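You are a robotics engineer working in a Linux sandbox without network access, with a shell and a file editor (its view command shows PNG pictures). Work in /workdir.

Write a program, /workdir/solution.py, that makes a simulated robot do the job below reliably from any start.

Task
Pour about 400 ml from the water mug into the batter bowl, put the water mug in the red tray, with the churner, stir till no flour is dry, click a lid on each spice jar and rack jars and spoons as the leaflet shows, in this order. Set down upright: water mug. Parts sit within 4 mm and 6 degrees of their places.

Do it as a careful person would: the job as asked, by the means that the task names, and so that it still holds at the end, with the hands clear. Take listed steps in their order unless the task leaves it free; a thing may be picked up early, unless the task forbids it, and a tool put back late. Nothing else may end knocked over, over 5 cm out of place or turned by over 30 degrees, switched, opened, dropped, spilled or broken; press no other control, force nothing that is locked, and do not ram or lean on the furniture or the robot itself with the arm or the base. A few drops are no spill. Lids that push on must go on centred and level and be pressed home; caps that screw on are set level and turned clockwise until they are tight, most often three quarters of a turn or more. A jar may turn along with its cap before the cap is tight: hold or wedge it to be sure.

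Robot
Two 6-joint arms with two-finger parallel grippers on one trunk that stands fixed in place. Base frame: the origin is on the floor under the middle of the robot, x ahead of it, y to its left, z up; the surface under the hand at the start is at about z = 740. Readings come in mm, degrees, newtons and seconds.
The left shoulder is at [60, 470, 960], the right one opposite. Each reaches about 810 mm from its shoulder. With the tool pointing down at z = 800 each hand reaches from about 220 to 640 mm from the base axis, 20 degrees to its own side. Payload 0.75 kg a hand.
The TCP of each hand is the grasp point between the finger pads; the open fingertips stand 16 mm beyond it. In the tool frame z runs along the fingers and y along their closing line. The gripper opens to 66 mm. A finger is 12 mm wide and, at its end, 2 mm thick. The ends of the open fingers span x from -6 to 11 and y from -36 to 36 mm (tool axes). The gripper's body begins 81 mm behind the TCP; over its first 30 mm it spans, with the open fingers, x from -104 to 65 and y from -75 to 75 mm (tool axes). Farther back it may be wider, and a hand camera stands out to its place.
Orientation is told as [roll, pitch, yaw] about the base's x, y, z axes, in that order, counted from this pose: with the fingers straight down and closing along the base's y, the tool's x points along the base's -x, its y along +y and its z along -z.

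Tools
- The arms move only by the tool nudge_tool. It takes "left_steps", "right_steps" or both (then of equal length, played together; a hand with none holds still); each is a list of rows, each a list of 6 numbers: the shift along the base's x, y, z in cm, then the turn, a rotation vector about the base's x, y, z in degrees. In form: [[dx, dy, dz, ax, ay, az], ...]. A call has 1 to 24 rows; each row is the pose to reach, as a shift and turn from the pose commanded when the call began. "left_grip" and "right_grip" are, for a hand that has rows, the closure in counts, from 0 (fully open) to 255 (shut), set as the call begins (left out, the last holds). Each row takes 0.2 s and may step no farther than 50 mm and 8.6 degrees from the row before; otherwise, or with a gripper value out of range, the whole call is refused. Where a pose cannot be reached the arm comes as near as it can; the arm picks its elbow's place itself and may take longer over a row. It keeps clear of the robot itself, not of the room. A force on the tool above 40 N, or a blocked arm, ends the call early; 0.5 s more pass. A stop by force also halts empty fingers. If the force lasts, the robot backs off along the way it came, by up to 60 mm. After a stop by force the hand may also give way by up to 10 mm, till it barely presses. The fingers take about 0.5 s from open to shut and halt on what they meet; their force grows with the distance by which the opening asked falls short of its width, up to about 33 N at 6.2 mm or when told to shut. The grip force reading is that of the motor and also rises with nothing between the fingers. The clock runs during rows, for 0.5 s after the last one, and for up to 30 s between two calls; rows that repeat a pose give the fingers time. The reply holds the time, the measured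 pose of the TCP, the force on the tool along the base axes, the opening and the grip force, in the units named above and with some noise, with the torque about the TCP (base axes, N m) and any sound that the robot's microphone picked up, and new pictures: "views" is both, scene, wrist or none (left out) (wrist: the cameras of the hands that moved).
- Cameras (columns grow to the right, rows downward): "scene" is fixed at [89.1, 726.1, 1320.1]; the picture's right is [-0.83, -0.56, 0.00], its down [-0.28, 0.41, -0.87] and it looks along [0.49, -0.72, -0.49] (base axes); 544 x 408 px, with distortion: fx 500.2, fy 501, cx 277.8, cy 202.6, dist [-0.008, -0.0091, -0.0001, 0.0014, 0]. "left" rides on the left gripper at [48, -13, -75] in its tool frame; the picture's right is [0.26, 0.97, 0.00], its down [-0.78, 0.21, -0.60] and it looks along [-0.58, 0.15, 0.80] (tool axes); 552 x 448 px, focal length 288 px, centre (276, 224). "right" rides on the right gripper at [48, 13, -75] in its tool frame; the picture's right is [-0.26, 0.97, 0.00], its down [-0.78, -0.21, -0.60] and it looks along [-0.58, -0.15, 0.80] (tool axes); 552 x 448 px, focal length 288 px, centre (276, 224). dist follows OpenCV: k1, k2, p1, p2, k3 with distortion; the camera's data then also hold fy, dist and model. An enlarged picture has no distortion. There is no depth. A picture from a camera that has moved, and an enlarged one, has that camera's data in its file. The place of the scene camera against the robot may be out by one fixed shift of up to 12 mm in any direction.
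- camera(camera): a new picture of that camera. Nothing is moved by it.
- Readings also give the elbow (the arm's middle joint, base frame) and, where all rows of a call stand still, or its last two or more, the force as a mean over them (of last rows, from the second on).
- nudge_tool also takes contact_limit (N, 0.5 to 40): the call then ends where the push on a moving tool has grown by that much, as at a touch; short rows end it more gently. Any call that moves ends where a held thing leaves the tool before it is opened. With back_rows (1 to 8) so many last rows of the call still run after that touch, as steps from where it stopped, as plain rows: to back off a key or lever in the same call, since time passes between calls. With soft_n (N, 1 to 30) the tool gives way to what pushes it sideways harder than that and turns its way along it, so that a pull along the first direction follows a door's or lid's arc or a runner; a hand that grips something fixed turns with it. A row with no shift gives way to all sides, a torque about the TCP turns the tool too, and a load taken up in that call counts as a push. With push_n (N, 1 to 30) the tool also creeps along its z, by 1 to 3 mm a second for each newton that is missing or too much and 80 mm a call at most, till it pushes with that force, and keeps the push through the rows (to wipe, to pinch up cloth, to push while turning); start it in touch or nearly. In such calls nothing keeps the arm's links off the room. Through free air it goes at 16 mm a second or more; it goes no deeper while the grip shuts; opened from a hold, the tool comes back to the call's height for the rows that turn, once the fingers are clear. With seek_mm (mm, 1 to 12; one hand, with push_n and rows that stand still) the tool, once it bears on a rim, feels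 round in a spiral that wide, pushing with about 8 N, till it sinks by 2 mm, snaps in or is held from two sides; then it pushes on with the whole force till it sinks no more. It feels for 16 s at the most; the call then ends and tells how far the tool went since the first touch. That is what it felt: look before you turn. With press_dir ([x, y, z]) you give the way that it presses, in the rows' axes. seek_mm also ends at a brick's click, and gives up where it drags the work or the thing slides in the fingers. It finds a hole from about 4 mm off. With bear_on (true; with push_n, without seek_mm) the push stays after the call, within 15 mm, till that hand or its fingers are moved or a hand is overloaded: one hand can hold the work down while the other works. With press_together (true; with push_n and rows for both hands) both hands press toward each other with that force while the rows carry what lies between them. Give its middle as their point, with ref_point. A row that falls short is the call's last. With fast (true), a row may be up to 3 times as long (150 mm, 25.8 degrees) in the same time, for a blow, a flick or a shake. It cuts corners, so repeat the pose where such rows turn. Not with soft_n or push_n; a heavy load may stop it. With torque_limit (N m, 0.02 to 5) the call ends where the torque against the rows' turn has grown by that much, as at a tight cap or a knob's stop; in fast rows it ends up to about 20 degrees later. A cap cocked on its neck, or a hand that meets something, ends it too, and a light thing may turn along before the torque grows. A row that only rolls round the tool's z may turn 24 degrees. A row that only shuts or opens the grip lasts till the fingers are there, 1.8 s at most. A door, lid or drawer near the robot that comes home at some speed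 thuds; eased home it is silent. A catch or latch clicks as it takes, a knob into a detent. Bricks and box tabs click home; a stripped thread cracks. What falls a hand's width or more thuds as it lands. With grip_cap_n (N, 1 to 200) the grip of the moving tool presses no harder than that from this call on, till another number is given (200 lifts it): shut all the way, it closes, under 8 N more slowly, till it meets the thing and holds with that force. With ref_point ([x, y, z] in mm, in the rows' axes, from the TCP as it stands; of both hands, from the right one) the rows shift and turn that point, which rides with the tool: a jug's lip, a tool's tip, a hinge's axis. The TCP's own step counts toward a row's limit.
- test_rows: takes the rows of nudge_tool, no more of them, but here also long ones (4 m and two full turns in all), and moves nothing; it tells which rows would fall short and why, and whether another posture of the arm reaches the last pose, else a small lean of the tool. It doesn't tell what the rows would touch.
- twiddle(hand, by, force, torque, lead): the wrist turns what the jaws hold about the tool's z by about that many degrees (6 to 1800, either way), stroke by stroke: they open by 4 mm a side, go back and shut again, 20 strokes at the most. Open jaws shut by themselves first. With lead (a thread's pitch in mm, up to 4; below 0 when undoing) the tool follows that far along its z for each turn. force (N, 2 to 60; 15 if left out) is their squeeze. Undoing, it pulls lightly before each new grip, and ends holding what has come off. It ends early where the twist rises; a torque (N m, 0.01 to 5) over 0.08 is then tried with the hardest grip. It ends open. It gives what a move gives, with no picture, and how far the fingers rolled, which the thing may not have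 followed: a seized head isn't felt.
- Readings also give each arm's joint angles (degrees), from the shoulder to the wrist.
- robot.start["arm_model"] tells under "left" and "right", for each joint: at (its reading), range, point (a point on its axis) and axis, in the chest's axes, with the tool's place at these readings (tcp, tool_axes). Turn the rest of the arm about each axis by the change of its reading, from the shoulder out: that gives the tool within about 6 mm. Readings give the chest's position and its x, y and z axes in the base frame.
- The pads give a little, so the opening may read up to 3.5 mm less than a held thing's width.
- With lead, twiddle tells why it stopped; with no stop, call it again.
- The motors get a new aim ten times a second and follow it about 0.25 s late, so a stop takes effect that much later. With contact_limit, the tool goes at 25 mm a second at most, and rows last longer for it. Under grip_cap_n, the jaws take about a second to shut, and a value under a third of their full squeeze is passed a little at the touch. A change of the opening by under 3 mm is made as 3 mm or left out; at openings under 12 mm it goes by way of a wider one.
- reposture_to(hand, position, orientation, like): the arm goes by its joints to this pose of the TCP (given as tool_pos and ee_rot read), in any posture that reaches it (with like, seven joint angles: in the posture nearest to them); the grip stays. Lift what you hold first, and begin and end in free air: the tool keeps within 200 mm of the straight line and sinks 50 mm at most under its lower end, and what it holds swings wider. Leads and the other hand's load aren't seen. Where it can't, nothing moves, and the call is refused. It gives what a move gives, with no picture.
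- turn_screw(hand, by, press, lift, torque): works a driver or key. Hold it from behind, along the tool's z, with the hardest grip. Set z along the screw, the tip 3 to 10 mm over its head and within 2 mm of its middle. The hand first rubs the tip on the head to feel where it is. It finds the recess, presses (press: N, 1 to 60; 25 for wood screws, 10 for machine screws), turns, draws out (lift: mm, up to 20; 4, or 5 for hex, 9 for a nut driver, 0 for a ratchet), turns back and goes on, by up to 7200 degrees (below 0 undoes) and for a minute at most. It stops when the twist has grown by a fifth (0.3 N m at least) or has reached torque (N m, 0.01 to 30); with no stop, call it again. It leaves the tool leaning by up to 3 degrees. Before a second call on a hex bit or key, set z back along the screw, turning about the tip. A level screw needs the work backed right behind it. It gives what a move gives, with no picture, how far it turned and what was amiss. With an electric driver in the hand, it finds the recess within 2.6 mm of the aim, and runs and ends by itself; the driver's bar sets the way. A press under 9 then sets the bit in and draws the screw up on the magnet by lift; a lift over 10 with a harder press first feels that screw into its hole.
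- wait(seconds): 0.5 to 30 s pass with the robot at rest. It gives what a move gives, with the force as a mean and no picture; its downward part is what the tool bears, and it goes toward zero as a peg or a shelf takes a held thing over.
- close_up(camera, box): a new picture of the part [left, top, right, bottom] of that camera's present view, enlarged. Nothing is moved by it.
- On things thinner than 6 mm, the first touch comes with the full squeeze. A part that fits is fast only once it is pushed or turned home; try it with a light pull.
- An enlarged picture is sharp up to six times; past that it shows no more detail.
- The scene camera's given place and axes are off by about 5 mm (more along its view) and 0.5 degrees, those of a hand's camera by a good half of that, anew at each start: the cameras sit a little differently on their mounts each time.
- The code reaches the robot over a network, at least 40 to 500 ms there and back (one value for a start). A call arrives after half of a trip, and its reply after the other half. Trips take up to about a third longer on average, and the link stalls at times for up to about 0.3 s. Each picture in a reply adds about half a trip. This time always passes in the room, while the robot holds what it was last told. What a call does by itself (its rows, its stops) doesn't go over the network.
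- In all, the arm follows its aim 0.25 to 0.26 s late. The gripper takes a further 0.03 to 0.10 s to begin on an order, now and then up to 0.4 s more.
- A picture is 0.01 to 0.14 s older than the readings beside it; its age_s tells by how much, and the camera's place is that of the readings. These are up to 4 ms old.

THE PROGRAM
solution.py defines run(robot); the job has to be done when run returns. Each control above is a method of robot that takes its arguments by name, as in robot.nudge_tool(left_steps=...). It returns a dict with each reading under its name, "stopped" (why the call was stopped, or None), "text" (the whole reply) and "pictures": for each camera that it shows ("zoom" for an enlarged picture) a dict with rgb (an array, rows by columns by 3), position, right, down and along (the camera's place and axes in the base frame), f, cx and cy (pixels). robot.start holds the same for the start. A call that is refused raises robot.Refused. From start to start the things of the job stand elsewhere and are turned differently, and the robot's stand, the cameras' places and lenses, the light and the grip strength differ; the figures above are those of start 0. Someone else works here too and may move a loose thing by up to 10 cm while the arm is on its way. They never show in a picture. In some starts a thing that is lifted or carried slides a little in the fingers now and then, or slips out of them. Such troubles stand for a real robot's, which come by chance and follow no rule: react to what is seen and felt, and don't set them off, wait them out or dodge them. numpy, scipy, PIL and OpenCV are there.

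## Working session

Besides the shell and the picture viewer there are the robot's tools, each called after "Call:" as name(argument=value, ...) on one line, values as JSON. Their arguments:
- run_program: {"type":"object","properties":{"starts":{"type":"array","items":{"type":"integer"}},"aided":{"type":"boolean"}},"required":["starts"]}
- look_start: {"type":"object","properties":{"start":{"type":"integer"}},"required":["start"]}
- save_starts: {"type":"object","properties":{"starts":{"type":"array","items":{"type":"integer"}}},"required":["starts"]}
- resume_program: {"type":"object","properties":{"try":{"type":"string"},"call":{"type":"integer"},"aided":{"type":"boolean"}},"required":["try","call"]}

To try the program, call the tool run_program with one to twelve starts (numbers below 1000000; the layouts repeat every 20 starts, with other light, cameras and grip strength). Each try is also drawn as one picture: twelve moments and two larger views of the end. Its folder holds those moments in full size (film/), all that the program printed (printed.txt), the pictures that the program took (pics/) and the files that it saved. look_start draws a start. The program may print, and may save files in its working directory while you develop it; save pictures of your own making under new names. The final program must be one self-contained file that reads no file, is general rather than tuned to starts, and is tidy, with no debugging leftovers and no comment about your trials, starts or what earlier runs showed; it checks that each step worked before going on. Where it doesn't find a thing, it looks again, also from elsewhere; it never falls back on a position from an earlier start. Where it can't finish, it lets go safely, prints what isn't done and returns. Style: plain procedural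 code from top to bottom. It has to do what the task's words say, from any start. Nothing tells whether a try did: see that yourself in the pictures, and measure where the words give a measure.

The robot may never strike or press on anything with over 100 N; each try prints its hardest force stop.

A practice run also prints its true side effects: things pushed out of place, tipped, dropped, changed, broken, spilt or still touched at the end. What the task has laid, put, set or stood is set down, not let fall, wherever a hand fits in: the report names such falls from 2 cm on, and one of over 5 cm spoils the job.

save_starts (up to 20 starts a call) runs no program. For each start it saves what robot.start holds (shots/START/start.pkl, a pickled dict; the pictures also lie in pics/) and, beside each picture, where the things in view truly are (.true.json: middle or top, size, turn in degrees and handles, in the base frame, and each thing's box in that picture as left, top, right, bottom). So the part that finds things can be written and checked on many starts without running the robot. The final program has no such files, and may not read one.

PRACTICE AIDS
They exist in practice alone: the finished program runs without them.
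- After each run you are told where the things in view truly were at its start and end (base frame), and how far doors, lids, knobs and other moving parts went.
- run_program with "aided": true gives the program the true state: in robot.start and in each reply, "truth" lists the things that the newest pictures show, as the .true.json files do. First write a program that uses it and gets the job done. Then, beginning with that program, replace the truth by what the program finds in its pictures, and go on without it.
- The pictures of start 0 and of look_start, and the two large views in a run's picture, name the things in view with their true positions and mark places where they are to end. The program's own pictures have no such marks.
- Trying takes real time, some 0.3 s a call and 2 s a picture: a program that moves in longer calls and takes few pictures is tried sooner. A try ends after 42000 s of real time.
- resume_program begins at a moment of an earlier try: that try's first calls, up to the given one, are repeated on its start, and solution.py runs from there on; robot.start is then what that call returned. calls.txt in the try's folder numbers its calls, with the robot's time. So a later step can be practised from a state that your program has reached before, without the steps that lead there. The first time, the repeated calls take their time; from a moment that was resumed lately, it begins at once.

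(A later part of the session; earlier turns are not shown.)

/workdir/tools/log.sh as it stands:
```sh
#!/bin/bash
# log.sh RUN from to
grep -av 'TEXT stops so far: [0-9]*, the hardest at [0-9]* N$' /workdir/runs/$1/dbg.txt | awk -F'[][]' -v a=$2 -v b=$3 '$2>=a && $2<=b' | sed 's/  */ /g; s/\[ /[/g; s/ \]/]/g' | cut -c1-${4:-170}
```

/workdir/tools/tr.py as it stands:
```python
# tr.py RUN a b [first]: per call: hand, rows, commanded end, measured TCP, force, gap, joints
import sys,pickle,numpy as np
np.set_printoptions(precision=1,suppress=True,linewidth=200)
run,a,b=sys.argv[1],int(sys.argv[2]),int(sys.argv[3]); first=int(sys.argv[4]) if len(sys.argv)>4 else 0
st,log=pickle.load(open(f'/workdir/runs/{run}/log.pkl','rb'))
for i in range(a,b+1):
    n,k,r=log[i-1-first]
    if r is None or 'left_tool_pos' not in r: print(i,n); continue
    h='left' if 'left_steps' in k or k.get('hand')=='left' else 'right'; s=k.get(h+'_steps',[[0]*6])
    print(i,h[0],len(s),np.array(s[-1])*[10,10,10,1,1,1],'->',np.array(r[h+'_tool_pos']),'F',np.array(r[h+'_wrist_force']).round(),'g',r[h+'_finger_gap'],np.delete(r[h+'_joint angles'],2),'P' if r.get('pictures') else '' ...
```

Call:
run_program(starts=[60,61,62,63,66,69,71,72,75,77,78,79], aided=true)

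```text
start 60: the program ran to its end; ended at 1318 s after 752 calls; force stops 2, the hardest at 44 N; side effects: none; picture: runs/026_start60/film.png
truly, at the start (base frame, mm): water mug middle [539.0, 286.0, 805.0], turned 109.0 degrees; batter bowl middle [640.0, 100.0, 780.0], turned -92.0 degrees; mug tray top [734.0, 280.0, 745.0], turned -86.0 degrees; churner middle [455.0, 146.0, 756.0], turned -1.0 degrees; teak spice rack middle [688.0, -177.0, 754.0], turned -92.0 degrees; turmeric jar middle [459.0, -82.0, 769.0], turned -33.0 degrees; chilli jar middle [315.0, -185.0, 769.0], turned -129.0 degrees; mustard jar middle [545.0, -298.0, 769.0], turned -46.0 degrees; salt jar middle [547.0, -162.0, 769.0], turned -137.0 degrees; cumin jar middle [460.0, -318.0, 769.0], turned 82.0 degrees; coriander jar middle [373.0, -276.0, 769.0], turned 89.0 degrees; tasting spoon middle [772.0, -436.0, 758.0], turned -78.0 degrees; tasting spoon middle [684.0, -482.0, 758.0], turned -104.0 degrees; steel jar lid middle [376.0, 252.0, 747.0], turned 15.0 degrees; steel jar lid middle [561.0, -58.0, 747.0], turned -102.0 degrees; steel jar lid middle [347.0, 90.0, 747.0], turned 167.0 degrees
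truly, at the end (base frame, mm): water mug middle [539.0, 286.0, 805.0], turned 109.0 degrees; batter bowl middle [640.0, 100.0, 780.0], turned -92.0 degrees; mug tray top [734.0, 280.0, 745.0], turned -86.0 degrees; churner middle [453.0, 146.0, 756.0], turned 1.0 degrees; teak spice rack middle [655.0, -191.0, 754.0], turned -83.0 degrees; turmeric jar middle [680.0, -67.0, 783.0], turned -43.0 degrees; chilli jar middle [688.0, -131.0, 783.0], turned -138.0 degrees; mustard jar middle [697.0, -194.0, 783.0], turned 38.0 degrees; salt jar middle [612.0, -77.0, 783.0], turned -136.0 degrees; cumin jar middle [621.0, -139.0, 783.0], turned 108.0 degrees; coriander jar middle [629.0, -204.0, 783.0], turned 106.0 degrees; tasting spoon middle [671.0, -318.0, 772.0], turned -172.0 degrees; tasting spoon middle [665.0, -265.0, 772.0], turned -172.0 degrees; steel jar lid middle [680.0, -67.0, 808.0], turned -7.0 degrees; steel jar lid middle [688.0, -131.0, 808.0], turned -112.0 degrees; steel jar lid middle [612.0, -77.0, 808.0], turned 138.0 degrees
All done.

start 61: the program ran to its end; ended at 923 s after 577 calls; force stops 0; side effects: none; picture: runs/026_start61/film.png
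truly, at the start (base frame, mm): water mug middle [452.0, 331.0, 805.0], turned -158.0 degrees; batter bowl middle [584.0, 63.0, 780.0], turned -93.0 degrees; mug tray top [622.0, 250.0, 745.0], turned -107.0 degrees; churner middle [450.0, 113.0, 756.0], turned 2.0 degrees; teak spice rack middle [629.0, -243.0, 754.0], turned -91.0 degrees; turmeric jar middle [485.0, -251.0, 769.0], turned 86.0 degrees; chilli jar middle [295.0, 39.0, 769.0], turned 12.0 degrees; mustard jar middle [509.0, -318.0, 769.0], turned 88.0 degrees; salt jar middle [402.0, -280.0, 769.0], turned 46.0 degrees; cumin jar middle [661.0, -519.0, 769.0], turned 92.0 degrees; coriander jar middle [280.0, -264.0, 769.0], turned -162.0 degrees; tasting spoon middle [422.0, -583.0, 758.0], turned 151.0 degrees; tasting spoon middle [570.0, -506.0, 758.0], turned -96.0 degrees; steel jar lid middle [317.0, -43.0, 747.0], turned 149.0 degrees; steel jar lid middle [463.0, -87.0, 747.0], turned 103.0 degrees; steel jar lid middle [490.0, -165.0, 747.0], turned 172.0 degrees
truly, at the end (base frame, mm): water mug middle [452.0, 331.0, 805.0], turned -158.0 degrees; batter bowl middle [584.0, 63.0, 780.0], turned -93.0 degrees; mug tray top [622.0, 250.0, 745.0], turned -107.0 degrees; churner middle [454.0, 109.0, 756.0], turned 2.0 degrees; teak spice rack middle [629.0, -243.0, 754.0], turned -91.0 degrees; turmeric jar middle [671.0, -124.0, 783.0], turned 151.0 degrees; chilli jar middle [670.0, -188.0, 783.0], turned -20.0 degrees; mustard jar middle [670.0, -252.0, 783.0], turned 106.0 degrees; salt jar middle [602.0, -123.0, 783.0], turned 49.0 degrees; cumin jar middle [602.0, -187.0, 783.0], turned 140.0 degrees; coriander jar middle [601.0, -252.0, 783.0], turned -159.0 degrees; tasting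 spoon middle [629.0, -317.0, 772.0], turned 179.0 degrees; tasting spoon middle [627.0, -371.0, 772.0], turned 178.0 degrees; steel jar lid middle [670.0, -188.0, 808.0], turned 121.0 degrees; steel jar lid middle [671.0, -124.0, 808.0], turned 150.0 degrees; steel jar lid middle [602.0, -123.0, 808.0], turned 169.0 degrees
All done.

start 62: the program ran to its end; ended at 1381 s after 837 calls; force stops 0; side effects: none; picture: runs/026_start62/film.png
truly, at the start (base frame, mm): water mug middle [475.0, 293.0, 805.0], turned -175.0 degrees; batter bowl middle [630.0, 55.0, 780.0], turned -90.0 degrees; mug tray top [641.0, 250.0, 745.0], turned -66.0 degrees; churner middle [455.0, 106.0, 756.0], turned -2.0 degrees; teak spice rack middle [703.0, -225.0, 754.0], turned -88.0 degrees; turmeric jar middle [391.0, -20.0, 769.0], turned -102.0 degrees; chilli jar middle [367.0, 143.0, 769.0], turned -148.0 degrees; mustard jar middle [311.0, -187.0, 769.0], turned 9.0 degrees; salt jar middle [564.0, -271.0, 769.0], turned 11.0 degrees; cumin jar middle [738.0, -559.0, 769.0], turned 167.0 degrees; coriander jar middle [519.0, 190.0, 769.0], turned -74.0 degrees; tasting spoon middle [385.0, -357.0, 758.0], turned -171.0 degrees; tasting spoon middle [599.0, -542.0, 758.0], turned -91.0 degrees; steel jar lid middle [544.0, -81.0, 747.0], turned 103.0 degrees; steel jar lid middle [567.0, -168.0, 747.0], turned 97.0 degrees; steel jar lid middle [551.0, -387.0, 747.0], turned -78.0 degrees
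truly, at the end (base frame, mm): water mug middle [475.0, 293.0, 805.0], turned -175.0 degrees; batter bowl middle [630.0, 55.0, 780.0], turned -90.0 degrees; mug tray top [641.0, 250.0, 745.0], turned -66.0 degrees; churner middle [458.0, 106.0, 756.0], turned -2.0 degrees; teak spice rack middle [674.0, -235.0, 754.0], turned -82.0 degrees; chilli jar middle [706.0, -175.0, 783.0], turned -179.0 degrees; mustard jar middle [715.0, -238.0, 783.0], turned 2.0 degrees; salt jar middle [629.0, -121.0, 783.0], turned 3.0 degrees; cumin jar middle [639.0, -185.0, 783.0], turned -135.0 degrees; coriander jar middle [648.0, -248.0, 783.0], turned 179.0 degrees; tasting spoon middle [685.0, -308.0, 772.0], turned -171.0 degrees; tasting spoon middle [691.0, -363.0, 772.0], turned -172.0 degrees; steel jar lid middle [648.0, -248.0, 808.0], turned 101.0 degrees; steel jar lid middle [696.0, -112.0, 808.0], turned 95.0 degrees; steel jar lid middle [715.0, -238.0, 808.0], turned -44.0 degrees; steel jar lid middle [629.0, -121.0, 808.0], turned -152.0 degrees
All done.

start 63: the program ran to its end; ended at 1519 s after 932 calls; force stops 0; side effects: none; picture: runs/026_start63/film.png
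truly, at the start (base frame, mm): water mug middle [497.0, 390.0, 805.0], turned 115.0 degrees; batter bowl middle [637.0, 202.0, 780.0], turned -176.0 degrees; mug tray top [751.0, 379.0, 745.0], turned -88.0 degrees; churner middle [405.0, 246.0, 756.0], turned -1.0 degrees; teak spice rack middle [632.0, -90.0, 754.0], turned -88.0 degrees; turmeric jar middle [507.0, -93.0, 769.0], turned -70.0 degrees; chilli jar middle [489.0, 117.0, 769.0], turned 177.0 degrees; mustard jar middle [451.0, -18.0, 769.0], turned -175.0 degrees; salt jar middle [339.0, 31.0, 769.0], turned 99.0 degrees; cumin jar middle [511.0, -167.0, 769.0], turned 18.0 degrees; coriander jar middle [330.0, 193.0, 769.0], turned -17.0 degrees; tasting spoon middle [695.0, -350.0, 758.0], turned -98.0 degrees; tasting spoon middle [604.0, -344.0, 758.0], turned -109.0 degrees; steel jar lid middle [424.0, 55.0, 747.0], turned -92.0 degrees; steel jar lid middle [305.0, -225.0, 747.0], turned 17.0 degrees; steel jar lid middle [235.0, 54.0, 747.0], turned -147.0 degrees
truly, at the end (base frame, mm): water mug middle [497.0, 390.0, 805.0], turned 115.0 degrees; batter bowl middle [637.0, 202.0, 780.0], turned -176.0 degrees; churner middle [405.0, 247.0, 756.0], turned 0.0 degrees; teak spice rack middle [604.0, -107.0, 754.0], turned -80.0 degrees; turmeric jar middle [622.0, 17.0, 783.0], turned -47.0 degrees; chilli jar middle [633.0, -46.0, 783.0], turned 177.0 degrees; mustard jar middle [644.0, -108.0, 783.0], turned -180.0 degrees; salt jar middle [555.0, 6.0, 783.0], turned 82.0 degrees; cumin jar middle [566.0, -58.0, 783.0], turned 32.0 degrees; coriander jar middle [577.0, -121.0, 783.0], turned -38.0 degrees; tasting spoon middle [628.0, -231.0, 772.0], turned -170.0 degrees; tasting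 spoon middle [618.0, -179.0, 772.0], turned -170.0 degrees; steel jar lid middle [577.0, -121.0, 808.0], turned -102.0 degrees; steel jar lid middle [644.0, -108.0, 808.0], turned 18.0 degrees; steel jar lid middle [633.0, -46.0, 808.0], turned 178.0 degrees; steel jar lid middle [566.0, -58.0, 808.0], turned -123.0 degrees
All done.

start 66: the program ran to its end; ended at 1327 s after 736 calls; force stops 0; side effects: none; picture: runs/026_start66/film.png
truly, at the start (base frame, mm): water mug middle [465.0, 436.0, 805.0], turned 74.0 degrees; batter bowl middle [672.0, 149.0, 780.0], turned -83.0 degrees; mug tray top [679.0, 334.0, 745.0], turned -84.0 degrees; churner middle [440.0, 163.0, 756.0], turned 3.0 degrees; teak spice rack middle [669.0, -143.0, 754.0], turned -90.0 degrees; turmeric jar middle [297.0, -296.0, 769.0], turned -66.0 degrees; chilli jar middle [346.0, 114.0, 769.0], turned -40.0 degrees; mustard jar middle [550.0, -386.0, 769.0], turned 149.0 degrees; salt jar middle [524.0, -157.0, 769.0], turned -151.0 degrees; cumin jar middle [314.0, -117.0, 769.0], turned -115.0 degrees; coriander jar middle [521.0, 68.0, 769.0], turned 93.0 degrees; tasting spoon middle [742.0, -395.0, 758.0], turned -70.0 degrees; tasting spoon middle [640.0, -406.0, 758.0], turned -96.0 degrees; steel jar lid middle [537.0, -299.0, 747.0], turned -26.0 degrees; steel jar lid middle [362.0, -32.0, 747.0], turned 98.0 degrees; steel jar lid middle [461.0, -44.0, 747.0], turned 43.0 degrees
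truly, at the end (base frame, mm): water mug middle [465.0, 436.0, 805.0], turned 74.0 degrees; batter bowl middle [672.0, 149.0, 780.0], turned -83.0 degrees; churner middle [440.0, 163.0, 756.0], turned 3.0 degrees; teak spice rack middle [639.0, -158.0, 754.0], turned -82.0 degrees; chilli jar middle [671.0, -98.0, 783.0], turned -65.0 degrees; mustard jar middle [680.0, -162.0, 783.0], turned -162.0 degrees; salt jar middle [594.0, -45.0, 783.0], turned -146.0 degrees; cumin jar middle [604.0, -108.0, 783.0], turned -121.0 degrees; coriander jar middle [613.0, -171.0, 783.0], turned 98.0 degrees; tasting spoon middle [660.0, -284.0, 772.0], turned -172.0 degrees; tasting spoon middle [650.0, -233.0, 772.0], turned -173.0 degrees; steel jar lid middle [594.0, -45.0, 808.0], turned -7.0 degrees; steel jar lid middle [671.0, -98.0, 808.0], turned 80.0 degrees; steel jar lid middle [613.0, -171.0, 808.0], turned 58.0 degrees; steel jar lid middle [661.0, -35.0, 808.0], turned -23.0 degrees; steel jar lid middle [604.0, -108.0, 808.0], turned -98.0 degrees
All done.

start 69: the program ran to its end; ended at 1129 s after 628 calls; force stops 0; side effects: none; picture: runs/026_start69/film.png
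truly, at the start (base frame, mm): water mug middle [494.0, 290.0, 805.0], turned 113.0 degrees; batter bowl middle [582.0, 108.0, 780.0], turned -90.0 degrees; mug tray top [723.0, 315.0, 745.0], turned -95.0 degrees; churner middle [398.0, 190.0, 756.0], turned -2.0 degrees; teak spice rack middle [634.0, -180.0, 754.0], turned -88.0 degrees; turmeric jar middle [260.0, -265.0, 769.0], turned -128.0 degrees; chilli jar middle [517.0, -42.0, 769.0], turned -82.0 degrees; mustard jar middle [367.0, -490.0, 769.0], turned 174.0 degrees; salt jar middle [505.0, -230.0, 769.0], turned 99.0 degrees; cumin jar middle [458.0, -298.0, 769.0], turned 88.0 degrees; coriander jar middle [324.0, -10.0, 769.0], turned -67.0 degrees; tasting spoon middle [739.0, -470.0, 758.0], turned -132.0 degrees; tasting spoon middle [588.0, -436.0, 758.0], turned -77.0 degrees; steel jar lid middle [411.0, -128.0, 747.0], turned 83.0 degrees; steel jar lid middle [507.0, -119.0, 747.0], turned -99.0 degrees; steel jar lid middle [374.0, -358.0, 747.0], turned 52.0 degrees
truly, at the end (base frame, mm): water mug middle [494.0, 290.0, 805.0], turned 113.0 degrees; batter bowl middle [582.0, 108.0, 780.0], turned -90.0 degrees; mug tray top [723.0, 315.0, 745.0], turned -95.0 degrees; churner middle [396.0, 188.0, 756.0], turned 0.0 degrees; teak spice rack middle [630.0, -182.0, 754.0], turned -88.0 degrees; turmeric jar middle [666.0, -62.0, 783.0], turned 159.0 degrees; chilli jar middle [668.0, -126.0, 783.0], turned -99.0 degrees; mustard jar middle [670.0, -191.0, 783.0], turned -141.0 degrees; salt jar middle [598.0, -64.0, 783.0], turned 106.0 degrees; cumin jar middle [601.0, -128.0, 783.0], turned 105.0 degrees; coriander jar middle [602.0, -192.0, 783.0], turned -91.0 degrees; tasting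 spoon middle [635.0, -310.0, 772.0], turned -178.0 degrees; tasting spoon middle [633.0, -255.0, 772.0], turned -178.0 degrees; steel jar lid middle [598.0, -64.0, 808.0], turned 74.0 degrees; steel jar lid middle [668.0, -126.0, 808.0], turned -99.0 degrees; steel jar lid middle [601.0, -128.0, 808.0], turned 73.0 degrees
All done.

start 71: the program ran to its end; ended at 1245 s after 721 calls; force stops 0; side effects: none; picture: runs/026_start71/film.png
truly, at the start (base frame, mm): water mug middle [495.0, 392.0, 805.0], turned 120.0 degrees; batter bowl middle [614.0, 202.0, 780.0], turned -87.0 degrees; mug tray top [639.0, 379.0, 745.0], turned -88.0 degrees; churner middle [397.0, 266.0, 756.0], turned -3.0 degrees; teak spice rack middle [630.0, -90.0, 754.0], turned -90.0 degrees; turmeric jar middle [473.0, -75.0, 769.0], turned -62.0 degrees; chilli jar middle [474.0, 115.0, 769.0], turned 167.0 degrees; mustard jar middle [655.0, -290.0, 769.0], turned -102.0 degrees; salt jar middle [354.0, -73.0, 769.0], turned 115.0 degrees; cumin jar middle [512.0, -447.0, 769.0], turned 155.0 degrees; coriander jar middle [387.0, 72.0, 769.0], turned 81.0 degrees; tasting spoon middle [725.0, -437.0, 758.0], turned -13.0 degrees; tasting spoon middle [585.0, -331.0, 758.0], turned -88.0 degrees; steel jar lid middle [323.0, 285.0, 747.0], turned -25.0 degrees; steel jar lid middle [438.0, -2.0, 747.0], turned -108.0 degrees; steel jar lid middle [337.0, -158.0, 747.0], turned 128.0 degrees
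truly, at the end (base frame, mm): water mug middle [495.0, 392.0, 805.0], turned 120.0 degrees; batter bowl middle [614.0, 202.0, 780.0], turned -87.0 degrees; mug tray top [639.0, 379.0, 745.0], turned -88.0 degrees; churner middle [399.0, 266.0, 756.0], turned -2.0 degrees; teak spice rack middle [601.0, -108.0, 754.0], turned -82.0 degrees; turmeric jar middle [624.0, 15.0, 783.0], turned -74.0 degrees; chilli jar middle [633.0, -48.0, 783.0], turned 151.0 degrees; mustard jar middle [643.0, -111.0, 783.0], turned -79.0 degrees; salt jar middle [557.0, 5.0, 783.0], turned 132.0 degrees; tasting spoon middle [619.0, -233.0, 772.0], turned -171.0 degrees; steel jar lid middle [633.0, -48.0, 808.0], turned -48.0 degrees; steel jar lid middle [557.0, 5.0, 808.0], turned 152.0 degrees; steel jar lid middle [624.0, 15.0, 808.0], turned 126.0 degrees; steel jar lid middle [566.0, -58.0, 808.0], turned -95.0 degrees; steel jar lid middle [643.0, -111.0, 808.0], turned 67.0 degrees; red tray middle [639.0, 379.0, 746.0], turned -88.0 degrees
All done.

start 72: the program ran to its end; ended at 1463 s after 916 calls; force stops 0; side effects: none; picture: runs/026_start72/film.png
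truly, at the start (base frame, mm): water mug middle [479.0, 353.0, 805.0], turned -89.0 degrees; batter bowl middle [576.0, 151.0, 780.0], turned -98.0 degrees; mug tray top [619.0, 378.0, 745.0], turned -93.0 degrees; churner middle [405.0, 196.0, 756.0], turned -1.0 degrees; teak spice rack middle [649.0, -131.0, 754.0], turned -91.0 degrees; turmeric jar middle [374.0, -440.0, 769.0], turned 155.0 degrees; chilli jar middle [308.0, -55.0, 769.0], turned -71.0 degrees; mustard jar middle [481.0, -250.0, 769.0], turned -165.0 degrees; salt jar middle [307.0, 114.0, 769.0], turned -127.0 degrees; cumin jar middle [405.0, 35.0, 769.0], turned -95.0 degrees; coriander jar middle [498.0, -84.0, 769.0], turned -107.0 degrees; tasting spoon middle [684.0, -398.0, 758.0], turned 54.0 degrees; tasting spoon middle [576.0, -367.0, 758.0], turned 100.0 degrees; steel jar lid middle [327.0, 227.0, 747.0], turned -178.0 degrees; steel jar lid middle [407.0, -137.0, 747.0], turned -70.0 degrees; steel jar lid middle [401.0, -222.0, 747.0], turned 156.0 degrees
truly, at the end (base frame, mm): water mug middle [479.0, 353.0, 805.0], turned -89.0 degrees; batter bowl middle [576.0, 151.0, 780.0], turned -98.0 degrees; churner middle [407.0, 195.0, 756.0], turned 0.0 degrees; teak spice rack middle [620.0, -146.0, 754.0], turned -84.0 degrees; turmeric jar middle [647.0, -23.0, 783.0], turned -157.0 degrees; chilli jar middle [654.0, -88.0, 783.0], turned -82.0 degrees; mustard jar middle [661.0, -151.0, 783.0], turned -158.0 degrees; salt jar middle [580.0, -31.0, 783.0], turned -151.0 degrees; cumin jar middle [586.0, -94.0, 783.0], turned -106.0 degrees; coriander jar middle [593.0, -158.0, 783.0], turned -111.0 degrees; tasting spoon middle [634.0, -274.0, 772.0], turned -174.0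 degrees; tasting spoon middle [628.0, -221.0, 772.0], turned -174.0 degrees; steel jar lid middle [580.0, -31.0, 808.0], turned 143.0 degrees; steel jar lid middle [654.0, -88.0, 808.0], turned -65.0 degrees; steel jar lid middle [593.0, -158.0, 808.0], turned 158.0 degrees; steel jar lid middle [661.0, -151.0, 808.0], turned 127.0 degrees
All done.

start 75: the program ran to its end; ended at 1158 s after 720 calls; force stops 0; side effects: none; picture: runs/026_start75/film.png
truly, at the start (base frame, mm): water mug middle [519.0, 510.0, 805.0], turned -176.0 degrees; batter bowl middle [615.0, 210.0, 780.0], turned -97.0 degrees; mug tray top [678.0, 404.0, 745.0], turned -92.0 degrees; churner middle [440.0, 274.0, 756.0], turned -3.0 degrees; teak spice rack middle [608.0, -70.0, 754.0], turned -92.0 degrees; turmeric jar middle [275.0, -353.0, 769.0], turned 85.0 degrees; chilli jar middle [320.0, -42.0, 769.0], turned -151.0 degrees; mustard jar middle [513.0, -449.0, 769.0], turned 148.0 degrees; salt jar middle [649.0, -333.0, 769.0], turned -161.0 degrees; cumin jar middle [420.0, -111.0, 769.0], turned 8.0 degrees; coriander jar middle [376.0, 44.0, 769.0], turned 92.0 degrees; tasting spoon middle [748.0, -425.0, 758.0], turned -154.0 degrees; tasting spoon middle [569.0, -342.0, 758.0], turned -77.0 degrees; steel jar lid middle [331.0, 397.0, 747.0], turned 14.0 degrees; steel jar lid middle [417.0, -196.0, 747.0], turned -88.0 degrees; steel jar lid middle [346.0, 130.0, 747.0], turned -156.0 degrees
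truly, at the end (base frame, mm): water mug middle [519.0, 510.0, 805.0], turned -176.0 degrees; batter bowl middle [615.0, 210.0, 780.0], turned -97.0 degrees; mug tray top [678.0, 404.0, 745.0], turned -92.0 degrees; churner middle [442.0, 274.0, 756.0], turned -3.0 degrees; teak spice rack middle [583.0, -91.0, 754.0], turned -87.0 degrees; turmeric jar middle [616.0, 30.0, 783.0], turned 141.0 degrees; chilli jar middle [619.0, -33.0, 783.0], turned -163.0 degrees; mustard jar middle [624.0, -97.0, 783.0], turned 177.0 degrees; salt jar middle [548.0, 27.0, 783.0], turned -126.0 degrees; cumin jar middle [552.0, -38.0, 783.0], turned 4.0 degrees; coriander jar middle [555.0, -101.0, 783.0], turned 80.0 degrees; tasting spoon middle [591.0, -219.0, 772.0], turned -176.0 degrees; tasting spoon middle [586.0, -167.0, 772.0], turned -175.0 degrees; steel jar lid middle [555.0, -101.0, 808.0], turned -35.0 degrees; steel jar lid middle [548.0, 27.0, 808.0], turned -79.0 degrees; steel jar lid middle [619.0, -33.0, 808.0], turned 178.0 degrees
All done.

start 77: the program ran to its end; ended at 1109 s after 663 calls; force stops 0; side effects: none; picture: runs/026_start77/film.png
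truly, at the start (base frame, mm): water mug middle [442.0, 376.0, 805.0], turned -138.0 degrees; batter bowl middle [582.0, 102.0, 780.0], turned -92.0 degrees; mug tray top [675.0, 295.0, 745.0], turned -75.0 degrees; churner middle [441.0, 143.0, 756.0], turned -1.0 degrees; teak spice rack middle [615.0, -174.0, 754.0], turned -92.0 degrees; turmeric jar middle [450.0, -532.0, 769.0], turned 0.0 degrees; chilli jar middle [346.0, 101.0, 769.0], turned -161.0 degrees; mustard jar middle [426.0, -453.0, 769.0], turned 153.0 degrees; salt jar middle [408.0, -115.0, 769.0], turned 93.0 degrees; cumin jar middle [745.0, -354.0, 769.0], turned 118.0 degrees; coriander jar middle [490.0, -49.0, 769.0], turned 71.0 degrees; tasting spoon middle [720.0, -441.0, 758.0], turned -4.0 degrees; tasting spoon middle [334.0, -156.0, 758.0], turned 86.0 degrees; steel jar lid middle [525.0, 257.0, 747.0], turned -87.0 degrees; steel jar lid middle [242.0, -176.0, 747.0], turned -78.0 degrees; steel jar lid middle [469.0, -227.0, 747.0], turned -65.0 degrees
truly, at the end (base frame, mm): water mug middle [442.0, 376.0, 805.0], turned -138.0 degrees; batter bowl middle [582.0, 102.0, 780.0], turned -92.0 degrees; churner middle [441.0, 143.0, 756.0], turned 1.0 degrees; teak spice rack middle [615.0, -174.0, 754.0], turned -92.0 degrees; turmeric jar middle [659.0, -57.0, 783.0], turned 27.0 degrees; chilli jar middle [656.0, -121.0, 783.0], turned 175.0 degrees; mustard jar middle [655.0, -185.0, 783.0], turned -167.0 degrees; salt jar middle [592.0, -55.0, 783.0], turned 85.0 degrees; cumin jar middle [589.0, -118.0, 783.0], turned 149.0 degrees; coriander jar middle [586.0, -182.0, 783.0], turned 71.0 degrees; tasting spoon middle [611.0, -305.0, 772.0], turned 178.0 degrees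; tasting spoon middle [613.0, -251.0, 772.0], turned -179.0 degrees; steel jar lid middle [656.0, -121.0, 808.0], turned -138.0 degrees; steel jar lid middle [586.0, -182.0, 808.0], turned -124.0 degrees; steel jar lid middle [592.0, -55.0, 808.0], turned -59.0 degrees; steel jar lid middle [659.0, -57.0, 808.0], turned -18.0 degrees
All done.

start 78: the program ran to its end; ended at 1155 s after 732 calls; force stops 0; side effects: none; picture: runs/026_start78/film.png
truly, at the start (base frame, mm): water mug middle [459.0, 351.0, 805.0], turned -76.0 degrees; batter bowl middle [590.0, 99.0, 780.0], turned -82.0 degrees; mug tray top [648.0, 315.0, 745.0], turned -55.0 degrees; churner middle [443.0, 151.0, 756.0], turned 3.0 degrees; teak spice rack middle [643.0, -186.0, 754.0], turned -86.0 degrees; turmeric jar middle [322.0, -159.0, 769.0], turned -46.0 degrees; chilli jar middle [334.0, 8.0, 769.0], turned 25.0 degrees; mustard jar middle [513.0, -437.0, 769.0], turned -99.0 degrees; salt jar middle [465.0, -143.0, 769.0], turned -157.0 degrees; cumin jar middle [476.0, -514.0, 769.0], turned -149.0 degrees; coriander jar middle [466.0, -242.0, 769.0], turned -177.0 degrees; tasting spoon middle [692.0, -431.0, 758.0], turned -103.0 degrees; tasting spoon middle [603.0, -452.0, 758.0], turned -84.0 degrees; steel jar lid middle [462.0, -56.0, 747.0], turned -151.0 degrees; steel jar lid middle [253.0, -19.0, 747.0], turned 178.0 degrees; steel jar lid middle [507.0, -344.0, 747.0], turned 99.0 degrees
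truly, at the end (base frame, mm): water mug middle [459.0, 351.0, 805.0], turned -76.0 degrees; batter bowl middle [590.0, 99.0, 780.0], turned -82.0 degrees; mug tray top [648.0, 315.0, 745.0], turned -55.0 degrees; churner middle [445.0, 151.0, 756.0], turned 4.0 degrees; teak spice rack middle [641.0, -187.0, 754.0], turned -86.0 degrees; turmeric jar middle [673.0, -66.0, 783.0], turned -68.0 degrees; chilli jar middle [677.0, -130.0, 783.0], turned 3.0 degrees; mustard jar middle [681.0, -193.0, 783.0], turned -55.0 degrees; salt jar middle [605.0, -71.0, 783.0], turned -160.0 degrees; cumin jar middle [610.0, -134.0, 783.0], turned -100.0 degrees; coriander jar middle [614.0, -198.0, 783.0], turned -164.0 degrees; tasting spoon middle [650.0, -315.0, 772.0], turned -175.0 degrees; tasting spoon middle [647.0, -262.0, 772.0], turned -175.0 degrees; steel jar lid middle [605.0, -71.0, 808.0], turned -160.0 degrees; steel jar lid middle [677.0, -130.0, 808.0], turned 164.0 degrees; steel jar lid middle [681.0, -193.0, 808.0], turned 130.0 degrees
All done.

start 79: the program ran to its end; ended at 1309 s after 657 calls; force stops 0; side effects: none; picture: runs/026_start79/film.png
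truly, at the start (base frame, mm): water mug middle [545.0, 292.0, 805.0], turned 120.0 degrees; batter bowl middle [585.0, 101.0, 780.0], turned -4.0 degrees; mug tray top [742.0, 318.0, 745.0], turned -61.0 degrees; churner middle [427.0, 183.0, 756.0], turned -2.0 degrees; teak spice rack middle [694.0, -182.0, 754.0], turned -84.0 degrees; turmeric jar middle [335.0, -322.0, 769.0], turned 71.0 degrees; chilli jar middle [327.0, -139.0, 769.0], turned -7.0 degrees; mustard jar middle [351.0, -502.0, 769.0], turned 96.0 degrees; salt jar middle [568.0, -203.0, 769.0], turned -87.0 degrees; cumin jar middle [550.0, -324.0, 769.0], turned -163.0 degrees; coriander jar middle [356.0, 180.0, 769.0], turned 80.0 degrees; tasting spoon middle [511.0, -536.0, 758.0], turned -85.0 degrees; tasting spoon middle [621.0, -473.0, 758.0], turned -85.0 degrees; steel jar lid middle [313.0, -15.0, 747.0], turned 164.0 degrees; steel jar lid middle [473.0, -100.0, 747.0], turned -75.0 degrees; steel jar lid middle [397.0, -146.0, 747.0], turned -94.0 degrees
truly, at the end (base frame, mm): water mug middle [545.0, 292.0, 805.0], turned 120.0 degrees; batter bowl middle [585.0, 101.0, 780.0], turned -4.0 degrees; churner middle [430.0, 184.0, 756.0], turned -2.0 degrees; teak spice rack middle [662.0, -192.0, 754.0], turned -75.0 degrees; turmeric jar middle [669.0, -67.0, 783.0], turned 69.0 degrees; chilli jar middle [686.0, -128.0, 783.0], turned -20.0 degrees; mustard jar middle [704.0, -191.0, 783.0], turned 141.0 degrees; salt jar middle [603.0, -85.0, 783.0], turned -72.0 degrees; cumin jar middle [621.0, -147.0, 783.0], turned -125.0 degrees; coriander jar middle [638.0, -208.0, 783.0], turned 72.0 degrees; tasting spoon middle [684.0, -262.0, 772.0], turned -164.0 degrees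; tasting spoon middle [696.0, -314.0, 772.0], turned -166.0 degrees; steel jar lid middle [638.0, -208.0, 808.0], turned 174.0 degrees; steel jar lid middle [686.0, -128.0, 808.0], turned -81.0 degrees; steel jar lid middle [603.0, -85.0, 808.0], turned -80.0 degrees; steel jar lid middle [669.0, -67.0, 808.0], turned 48.0 degrees
All done.
```

```bash
cd /workdir && cp -r parts old8 && grep -H "!!!\|TEXT\|REFUSED" runs/026_*/dbg.txt | grep -v "heard: snap\|All done" | sed 's/runs.026_start//; s/.dbg.txt//' | cut -c1-170; grep -H "pushed" runs/026_*/dbg.txt | sed 's/runs.026_start//; s/.dbg.txt//' | cut -c1-130
```

```text
60:[130] TEXT stopped in row 2 (left hand): the force on the tool passed its limit at 44 N (the readings are from after the stop); the commanded pose is now the measured 
60:[130] !!! While trying to close the turmeric jar: the left arm was stopped: stopped in row 2 (left hand): the force on the tool passed its limit at 44 N (the readings 
60:[142] TEXT stopped in row 2 (left hand): the force on the tool passed its limit at 43 N (the readings are from after the stop); the commanded pose is now the measured 
60:[142] !!! While trying to close the turmeric jar: the left arm was stopped: stopped in row 2 (left hand): the force on the tool passed its limit at 43 N (the readings 
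62:[678] !!! While trying to rack spoon 1: spoon 1 is off the middle of its slot.
62:[704] !!! While trying to rack spoon 1: spoon 1 is off the middle of its slot.
62:[728] !!! While trying to rack spoon 1: spoon 1 is off the middle of its slot.
62:[782] !!! While trying to rack spoon 2: spoon 2 is off the middle of its slot.
62:[806] !!! While trying to rack spoon 2: spoon 2 is off the middle of its slot.
63:[210] !!! While trying to close the salt jar: the lid 2 is not where it was.
63:[722] !!! While trying to rack the cumin jar: the rack is not where it was.
63:[901] !!! While trying to rack spoon 1: spoon 1 is off the middle of its slot.
66:[513] TEXT right hand out of reach, approached as far as the arm can: row 4 (row 4: the arm can't take that pose from this posture; short by 7.0 mm and 2.0 degrees)
72:[285] TEXT right hand out of reach, approached as far as the arm can: row 4 (row 4: the arm would meet the robot's body; short by 8.0 mm and 0.0 degrees)
72:[292] TEXT right hand out of reach, approached as far as the arm can: row 1 (row 1: the arm would meet the robot's body; short by 4.0 mm and 0.0 degrees)
72:[430] TEXT right hand out of reach, approached as far as the arm can: row 10 (row 10: the arm can't take that pose from this posture; short by 30.0 mm and 4.0 degrees)
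72:[726] !!! While trying to rack the cumin jar: the rack is not where it was.
72:[837] !!! While trying to rack spoon 1: spoon 1 is off the middle of its slot.
75:[590] !!! While trying to rack the coriander jar: something is under the right hand.
75:[688] !!! While trying to rack spoon 2: something is under the right hand.
77:[145] TEXT right hand out of reach, approached as far as the arm can: row 1 (row 1: the arm would meet the robot's body; short by 10.0 mm and 1.0 degrees)
77:[146] TEXT right hand out of reach, approached as far as the arm can: row 1 (row 1: the arm would meet the robot's body; short by 4.0 mm and 1.0 degrees)
77:[147] TEXT right hand out of reach, approached as far as the arm can: row 1 (row 1: the arm would meet the robot's body; short by 4.0 mm and 1.0 degrees)
77:[148] TEXT right hand out of reach, approached as far as the arm can: row 1 (row 1: the arm would meet the robot's body; short by 4.0 mm and 0.0 degrees)
77:[149] TEXT right hand out of reach, approached as far as the arm can: row 1 (row 1: the arm would meet the robot's body; short by 3.0 mm and 1.0 degrees)
77:[150] TEXT right hand out of reach, approached as far as the arm can: row 1 (row 1: the arm would meet the robot's body; short by 4.0 mm and 1.0 degrees)
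77:[151] TEXT right hand out of reach, approached as far as the arm can: row 1 (row 1: the arm would meet the robot's body; short by 4.0 mm and 1.0 degrees)
77:[152] TEXT right hand out of reach, approached as far as the arm can: row 1 (row 1: the arm would meet the robot's body; short by 4.0 mm and 1.0 degrees)
78:[605] !!! While trying to rack spoon 1: spoon 1 is off the middle of its slot.
78:[640] !!! While trying to rack spoon 1: spoon 1 is off the middle of its slot.
78:[664] !!! While trying to rack spoon 1: spoon 1 is off the middle of its slot.
60:[389]   pushed rack [ 692.5 -180. ] -92.4 -> [ 665.2 -191.7] -85.3 TRUE [661.0, -188.0, 754.0] yaw -85.0 tilt 0 z [740.0, 768.0
60:[407]   pushed rack [ 665.2 -191.7] -85.3 -> [ 659.4 -193.7] -82.9 TRUE [655.0, -191.0, 754.0] yaw -83.0 tilt 0 z [740.0, 768.0
60:[652]   pushed spoon 1 [ 686.7 -486.4] -102.3 -> [ 672.4 -476.6] 172.9 TRUE [670.0, -473.0, 758.0] yaw 174.0 tilt 1 z [740.0, 7
60:[692]   pushed spoon 2 [ 774.3 -439.7] -76.5 -> [ 750.9 -431.1] -52.5 TRUE [748.0, -427.0, 758.0] yaw -53.0 tilt 1 z [740.0, 77
60:[706]   pushed spoon 2 [ 750.9 -431.1] -52.5 -> [ 666.9 -420.7] -21.7 TRUE [664.0, -417.0, 758.0] yaw -22.0 tilt 1 z [740.0, 77
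60:[722]   pushed spoon 2 [ 666.9 -420.7] -21.7 -> [ 643.3 -428.6] -175.8 TRUE [641.0, -425.0, 758.0] yaw -175.0 tilt 1 z [740.0, 
62:[384]   pushed rack [ 710.9 -223.2] -88.3 -> [ 685.2 -231.4] -81.3 TRUE [677.0, -233.0, 754.0] yaw -81.0 tilt 0 z [740.0, 768.0
62:[418]   pushed rack [ 685.  -231.3] -81.3 -> [ 681.7 -233.2] -81.7 TRUE [674.0, -235.0, 754.0] yaw -82.0 tilt 0 z [740.0, 768.0
63:[475]   pushed rack [633. -91.] -87.7 -> [ 604.5 -108.6] -79.8 TRUE [603.0, -107.0, 754.0] yaw -80.0 tilt 0 z [740.0, 768.0]
63:[876]   pushed spoon 1 [ 695.6 -352.1] -95.9 -> [ 682.2 -345. ] 179.3 TRUE [682.0, -343.0, 758.0] yaw -180.0 tilt 1 z [740.0, 7
66:[392]   pushed rack [ 669.  -142.3] -90.2 -> [ 644.5 -155.1] -84.1 TRUE [646.0, -155.0, 754.0] yaw -84.0 tilt 0 z [740.0, 768.0
66:[409]   pushed rack [ 644.5 -155.1] -84.1 -> [ 638.3 -157.7] -81.5 TRUE [639.0, -158.0, 754.0] yaw -82.0 tilt 0 z [740.0, 768.0
66:[693]   pushed spoon 2 [ 741.1 -394.7] -68.1 -> [ 732.6 -393.2] -126.4 TRUE [734.0, -393.0, 758.0] yaw -128.0 tilt 1 z [740.0, 
66:[708]   pushed spoon 2 [ 732.6 -393.2] -126.4 -> [ 727.4 -387.9] -164.2 TRUE [728.0, -388.0, 758.0] yaw -164.0 tilt 1 z [740.0,
69:[356]   pushed rack [ 638.8 -170.2] -87.6 -> [ 636.6 -171.6] -87.7 TRUE [632.0, -181.0, 754.0] yaw -88.0 tilt 0 z [740.0, 768.0
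69:[370]   pushed rack [ 636.6 -171.6] -87.7 -> [ 634.5 -172.5] -87.7 TRUE [630.0, -182.0, 754.0] yaw -88.0 tilt 0 z [740.0, 768.0
69:[596]   pushed spoon 2 [ 747.4 -459. ] -128.6 -> [ 740.2 -449.7] 172.9 TRUE [732.0, -461.0, 758.0] yaw 173.0 tilt 1 z [739.0, 7
71:[392]   pushed rack [629.5 -92.6] -89.8 -> [ 607.7 -107. ] -84.6 TRUE [608.0, -105.0, 754.0] yaw -85.0 tilt 0 z [740.0, 768.0]
71:[426]   pushed rack [ 607.9 -106.8] -84.6 -> [ 601.  -110.7] -81.9 TRUE [601.0, -108.0, 754.0] yaw -82.0 tilt 0 z [740.0, 768.0
71:[678]   pushed spoon 1 [ 722.3 -438.6] -13.4 -> [ 710.9 -445.7] -120.1 TRUE [712.0, -443.0, 758.0] yaw -121.0 tilt 1 z [740.0, 
71:[692]   pushed spoon 1 [ 710.9 -445.7] -120.1 -> [ 702. -438.] 179.2 TRUE [703.0, -436.0, 758.0] yaw 180.0 tilt 1 z [740.0, 776
72:[376]   pushed rack [ 648.2 -129.7] -90.6 -> [ 622.1 -144.1] -83.7 TRUE [623.0, -145.0, 754.0] yaw -84.0 tilt 0 z [740.0, 768.0
72:[417]   pushed rack [ 622.1 -144. ] -83.8 -> [ 619.4 -145.4] -83.9 TRUE [620.0, -146.0, 754.0] yaw -84.0 tilt 0 z [740.0, 768.0
72:[882]   pushed spoon 2 [ 683.4 -397. ] 52.8 -> [ 660.  -403.6] -153.4 TRUE [661.0, -404.0, 758.0] yaw -154.0 tilt 1 z [740.0, 7
75:[376]   pushed rack [604. -73.] -92.2 -> [578.2 -94. ] -86.7 TRUE [583.0, -91.0, 754.0] yaw -86.0 tilt 0 z [740.0, 768.0]
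77:[618]   pushed spoon 1 [ 723.5 -446.4] -4.8 -> [ 714.  -460.1] -122.3 TRUE [710.0, -454.0, 758.0] yaw -123.0 tilt 1 z [740.0, 7
77:[634]   pushed spoon 1 [ 714.  -460.1] -122.3 -> [ 706.2 -452.8] 178.4 TRUE [702.0, -447.0, 758.0] yaw 179.0 tilt 1 z [740.0, 7
78:[359]   pushed rack [ 647.2 -186.1] -86.2 -> [ 644.4 -187.3] -86.3 TRUE [641.0, -188.0, 754.0] yaw -86.0 tilt 0 z [740.0, 768.0
78:[705]   pushed spoon 2 [ 694.6 -431.1] -101.3 -> [ 681.1 -423.7] 173.9 TRUE [678.0, -424.0, 758.0] yaw 174.0 tilt 1 z [740.0, 7
79:[362]   pushed rack [ 698.  -174.1] -84.0 -> [ 665.6 -185.4] -74.1 TRUE [662.0, -192.0, 754.0] yaw -75.0 tilt 0 z [740.0, 768.0
```

View /workdir/runs/026_start60/film.png

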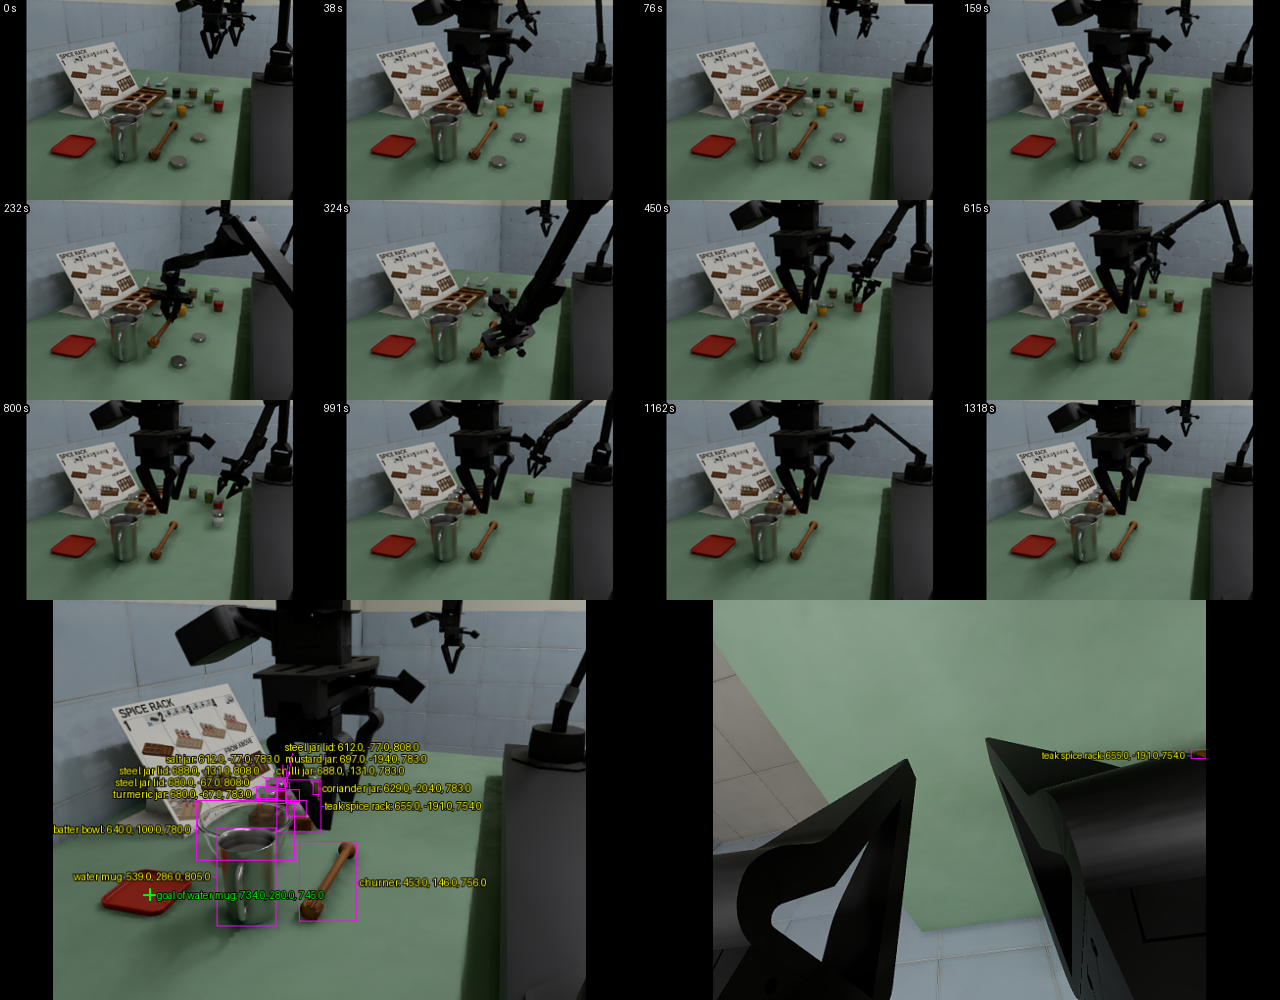

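```bash
cd /workdir && tools/log.sh 026_start60 100 175 150; python tools/tr.py 026_start60 124 132
```

```text
[103] lower 9 -0.5 [0. 1. 12.5 -0.1 0.1] -> [-1.9 -1.6 1.4 0.4 0.1] [-6.4 6. 2.7]
[107] sight churner match 1.00 shown 0.47 [0.3 1.8 0.5] [-0. 0. 1.8] d 177.2
[107] seen churner [459.2 142.6] 91.2 TRUE [453.0, 146.0, 756.0] yaw 1.0 tilt 90 z [740.0, 771.0]
[112] rim 5.7 [0. -1. 0.]
[116] rim 4.7 [0. 2. 0.]
[117] dry 0.5114
[117] ===== close the turmeric jar sim 262.1 cpu 44.9
[117] GRIP lid 6 l tilt35 sw-8 c0.2 r390
[121] sight lid 6 match 0.97 shown 1.00 [0.1 -0.3 0.2] [-0. -0. -0.] d 181.2
[121] seen lid 6 [383. 250.4] -10.7 TRUE [376.0, 252.0, 747.0] yaw 15.0 tilt 0 z [740.0, 755.0]
[125] sight lid 6 match 0.93 shown 1.00 [-2.2 -2.9 1.3] [-0. -0. -0.] d 129.6
[130] TEXT stopped in row 2 (left hand): the force on the tool passed its limit at 44 N (the readings are from after the stop); the commanded pose is 
[130] !!! While trying to close the turmeric jar: the left arm was stopped: stopped in row 2 (left hand): the force on the tool passed its limit at 44
[131] GRIP lid 6 l tilt35 sw-8 c0.2 r390
[135] sight lid 6 match 1.00 shown 1.00 [-0.5 -0.2 0.3] [-0. 0. -0.] d 183.9
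[135] seen lid 6 [382.6 250.3] -10.7 TRUE [376.0, 252.0, 747.0] yaw 15.0 tilt 0 z [740.0, 755.0]
[139] sight lid 6 match 1.00 shown 0.97 [-1.7 -2.5 1.] [-0. -0. -0.] d 130.7
[142] TEXT stopped in row 2 (left hand): the force on the tool passed its limit at 43 N (the readings are from after the stop); the commanded pose is 
[142] !!! While trying to close the turmeric jar: the left arm was stopped: stopped in row 2 (left hand): the force on the tool passed its limit at 43
[143] GRIP lid 6 l tilt35 sw-8 c0.2 r390
[147] sight lid 6 match 0.97 shown 1.00 [-0.2 0.3 0.3] [-0. -0. -0.] d 183.0
[147] seen lid 6 [382.6 250.6] -10.6 TRUE [376.0, 252.0, 747.0] yaw 15.0 tilt 0 z [740.0, 755.0]
[151] sight lid 6 match 0.97 shown 1.00 [-1.6 -3.1 1.2] [-0. -0. -0.] d 130.6
[156] gap 46.5 off [4.4 0.1 -1.4] [-9.8 4.3 14.9]
[158] sight lid 6 match 0.94 shown 0.53 [5. -0.2 1.] [-0. -0. 0.] d 96.0
[161] sight turmeric match 0.92 shown 1.00 [-0.1 -0.1 0.2] [0. -0. -0.] d 210.0
[161] seen turmeric [463.6 -84.5] 2.6 TRUE [459.0, -82.0, 769.0] yaw -33.0 tilt 0 z [740.0, 798.0]
[162] sight lid 6 match 0.82 shown 0.57 [-0.4 0.1 0.2] [-0. -0.3 0.] d 99.7
[162] PUT lid 6 l tilt35 sw0 c0.0 r686
[167] probe True [0. -1.3 -4.3 0.7 0.] [2.1 -3.7 1.3]
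[170] lower 2.5 -2 [0. -1.3 6.2 0.7 0.] -> [0.5 -1.2 0.9 -0.5 0.3] [-1.7 1.9 6.8]
[171] bear 7 66.3 [-1.5 1.3 12.1] 46.5
[172] bear 13 67.5 [-2.2 2.7 18.1] 46.5
[173] TEXT heard: snap
[173] bear 18 65.9 [-3.5 4.4 19.8] 46.5
[174] bear 0 65.7 [-1.2 1.6 6.7] 46.5
124 l 5 [ 25.7 -27.1 -36.4  -1.3  -0.3  -0.9] -> [370.  281.2 779.2] F [-3.  2.  4.] g 57.0 [ 28.5  17.7 140.8 -26.6 -11.5  20. ]  
125 l 1 [-0.  0. -0.  0.  0.  0.] -> [370.2 281.1 779.3] F [-3.  3.  3.] g 57.0 [ 28.5  17.7 140.8 -26.6 -11.5  20. ] P 
126 l 5 [ 13.9 -12.7 -27.9  -0.1   0.2  -0.1] -> [383.3 269.7 752.7] F [-11.   9.  18.] g 57.0 [ 29.3  25.  136.7 -19.3 -14.4  12.9]  
127 l 2 [-0.   2.5 -1.9  0.4  0.5  0.3] -> [383.6 269.8 752.6] F [-10.   8.  14.] g 57.0 [ 29.   25.  136.5 -21.6 -14.1  15.2]  
128 l 2 [-0.  -2.3 -0.4 -0.3 -0.3 -0.2] -> [383.8 269.8 752.6] F [-16.  12.  25.] g 57.0 [ 29.1  25.  136.5 -21.2 -14.1  14.5]  
129 l 2 [-0.1  0.1 -1.2 -0.1  0.1  0.2] -> [383.8 269.7 752.6] F [-16.  12.  26.] g 57.0 [ 29.1  25.  136.5 -21.2 -14.2  14.5]  
130 l 2 [-0.3  0.3 -1.4  0.   0.2  0.2] -> [383.6 269.7 752.6] F [-4.  3.  8.] g 57.0 [ 29.1  25.  136.6 -21.5 -14.2  14.6]  STOP
131 l 6 [ 4.1 -1.4 53.5 -0.4 -1.7  0.5] -> [388.8 267.9 801.7] F [ 5. -1. -4.] g 57.0 [ 29.3  15.3 136.8 -40.8  -6.9  34.8]  
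132 l 4 [ 0.  0.  0.  0. -0. -0.] -> [388.6 268.1 801.7] F [ 4. -2. -4.] g 57.0 [ 29.3  15.3 136.9 -40.8  -6.8  34.8]  
```

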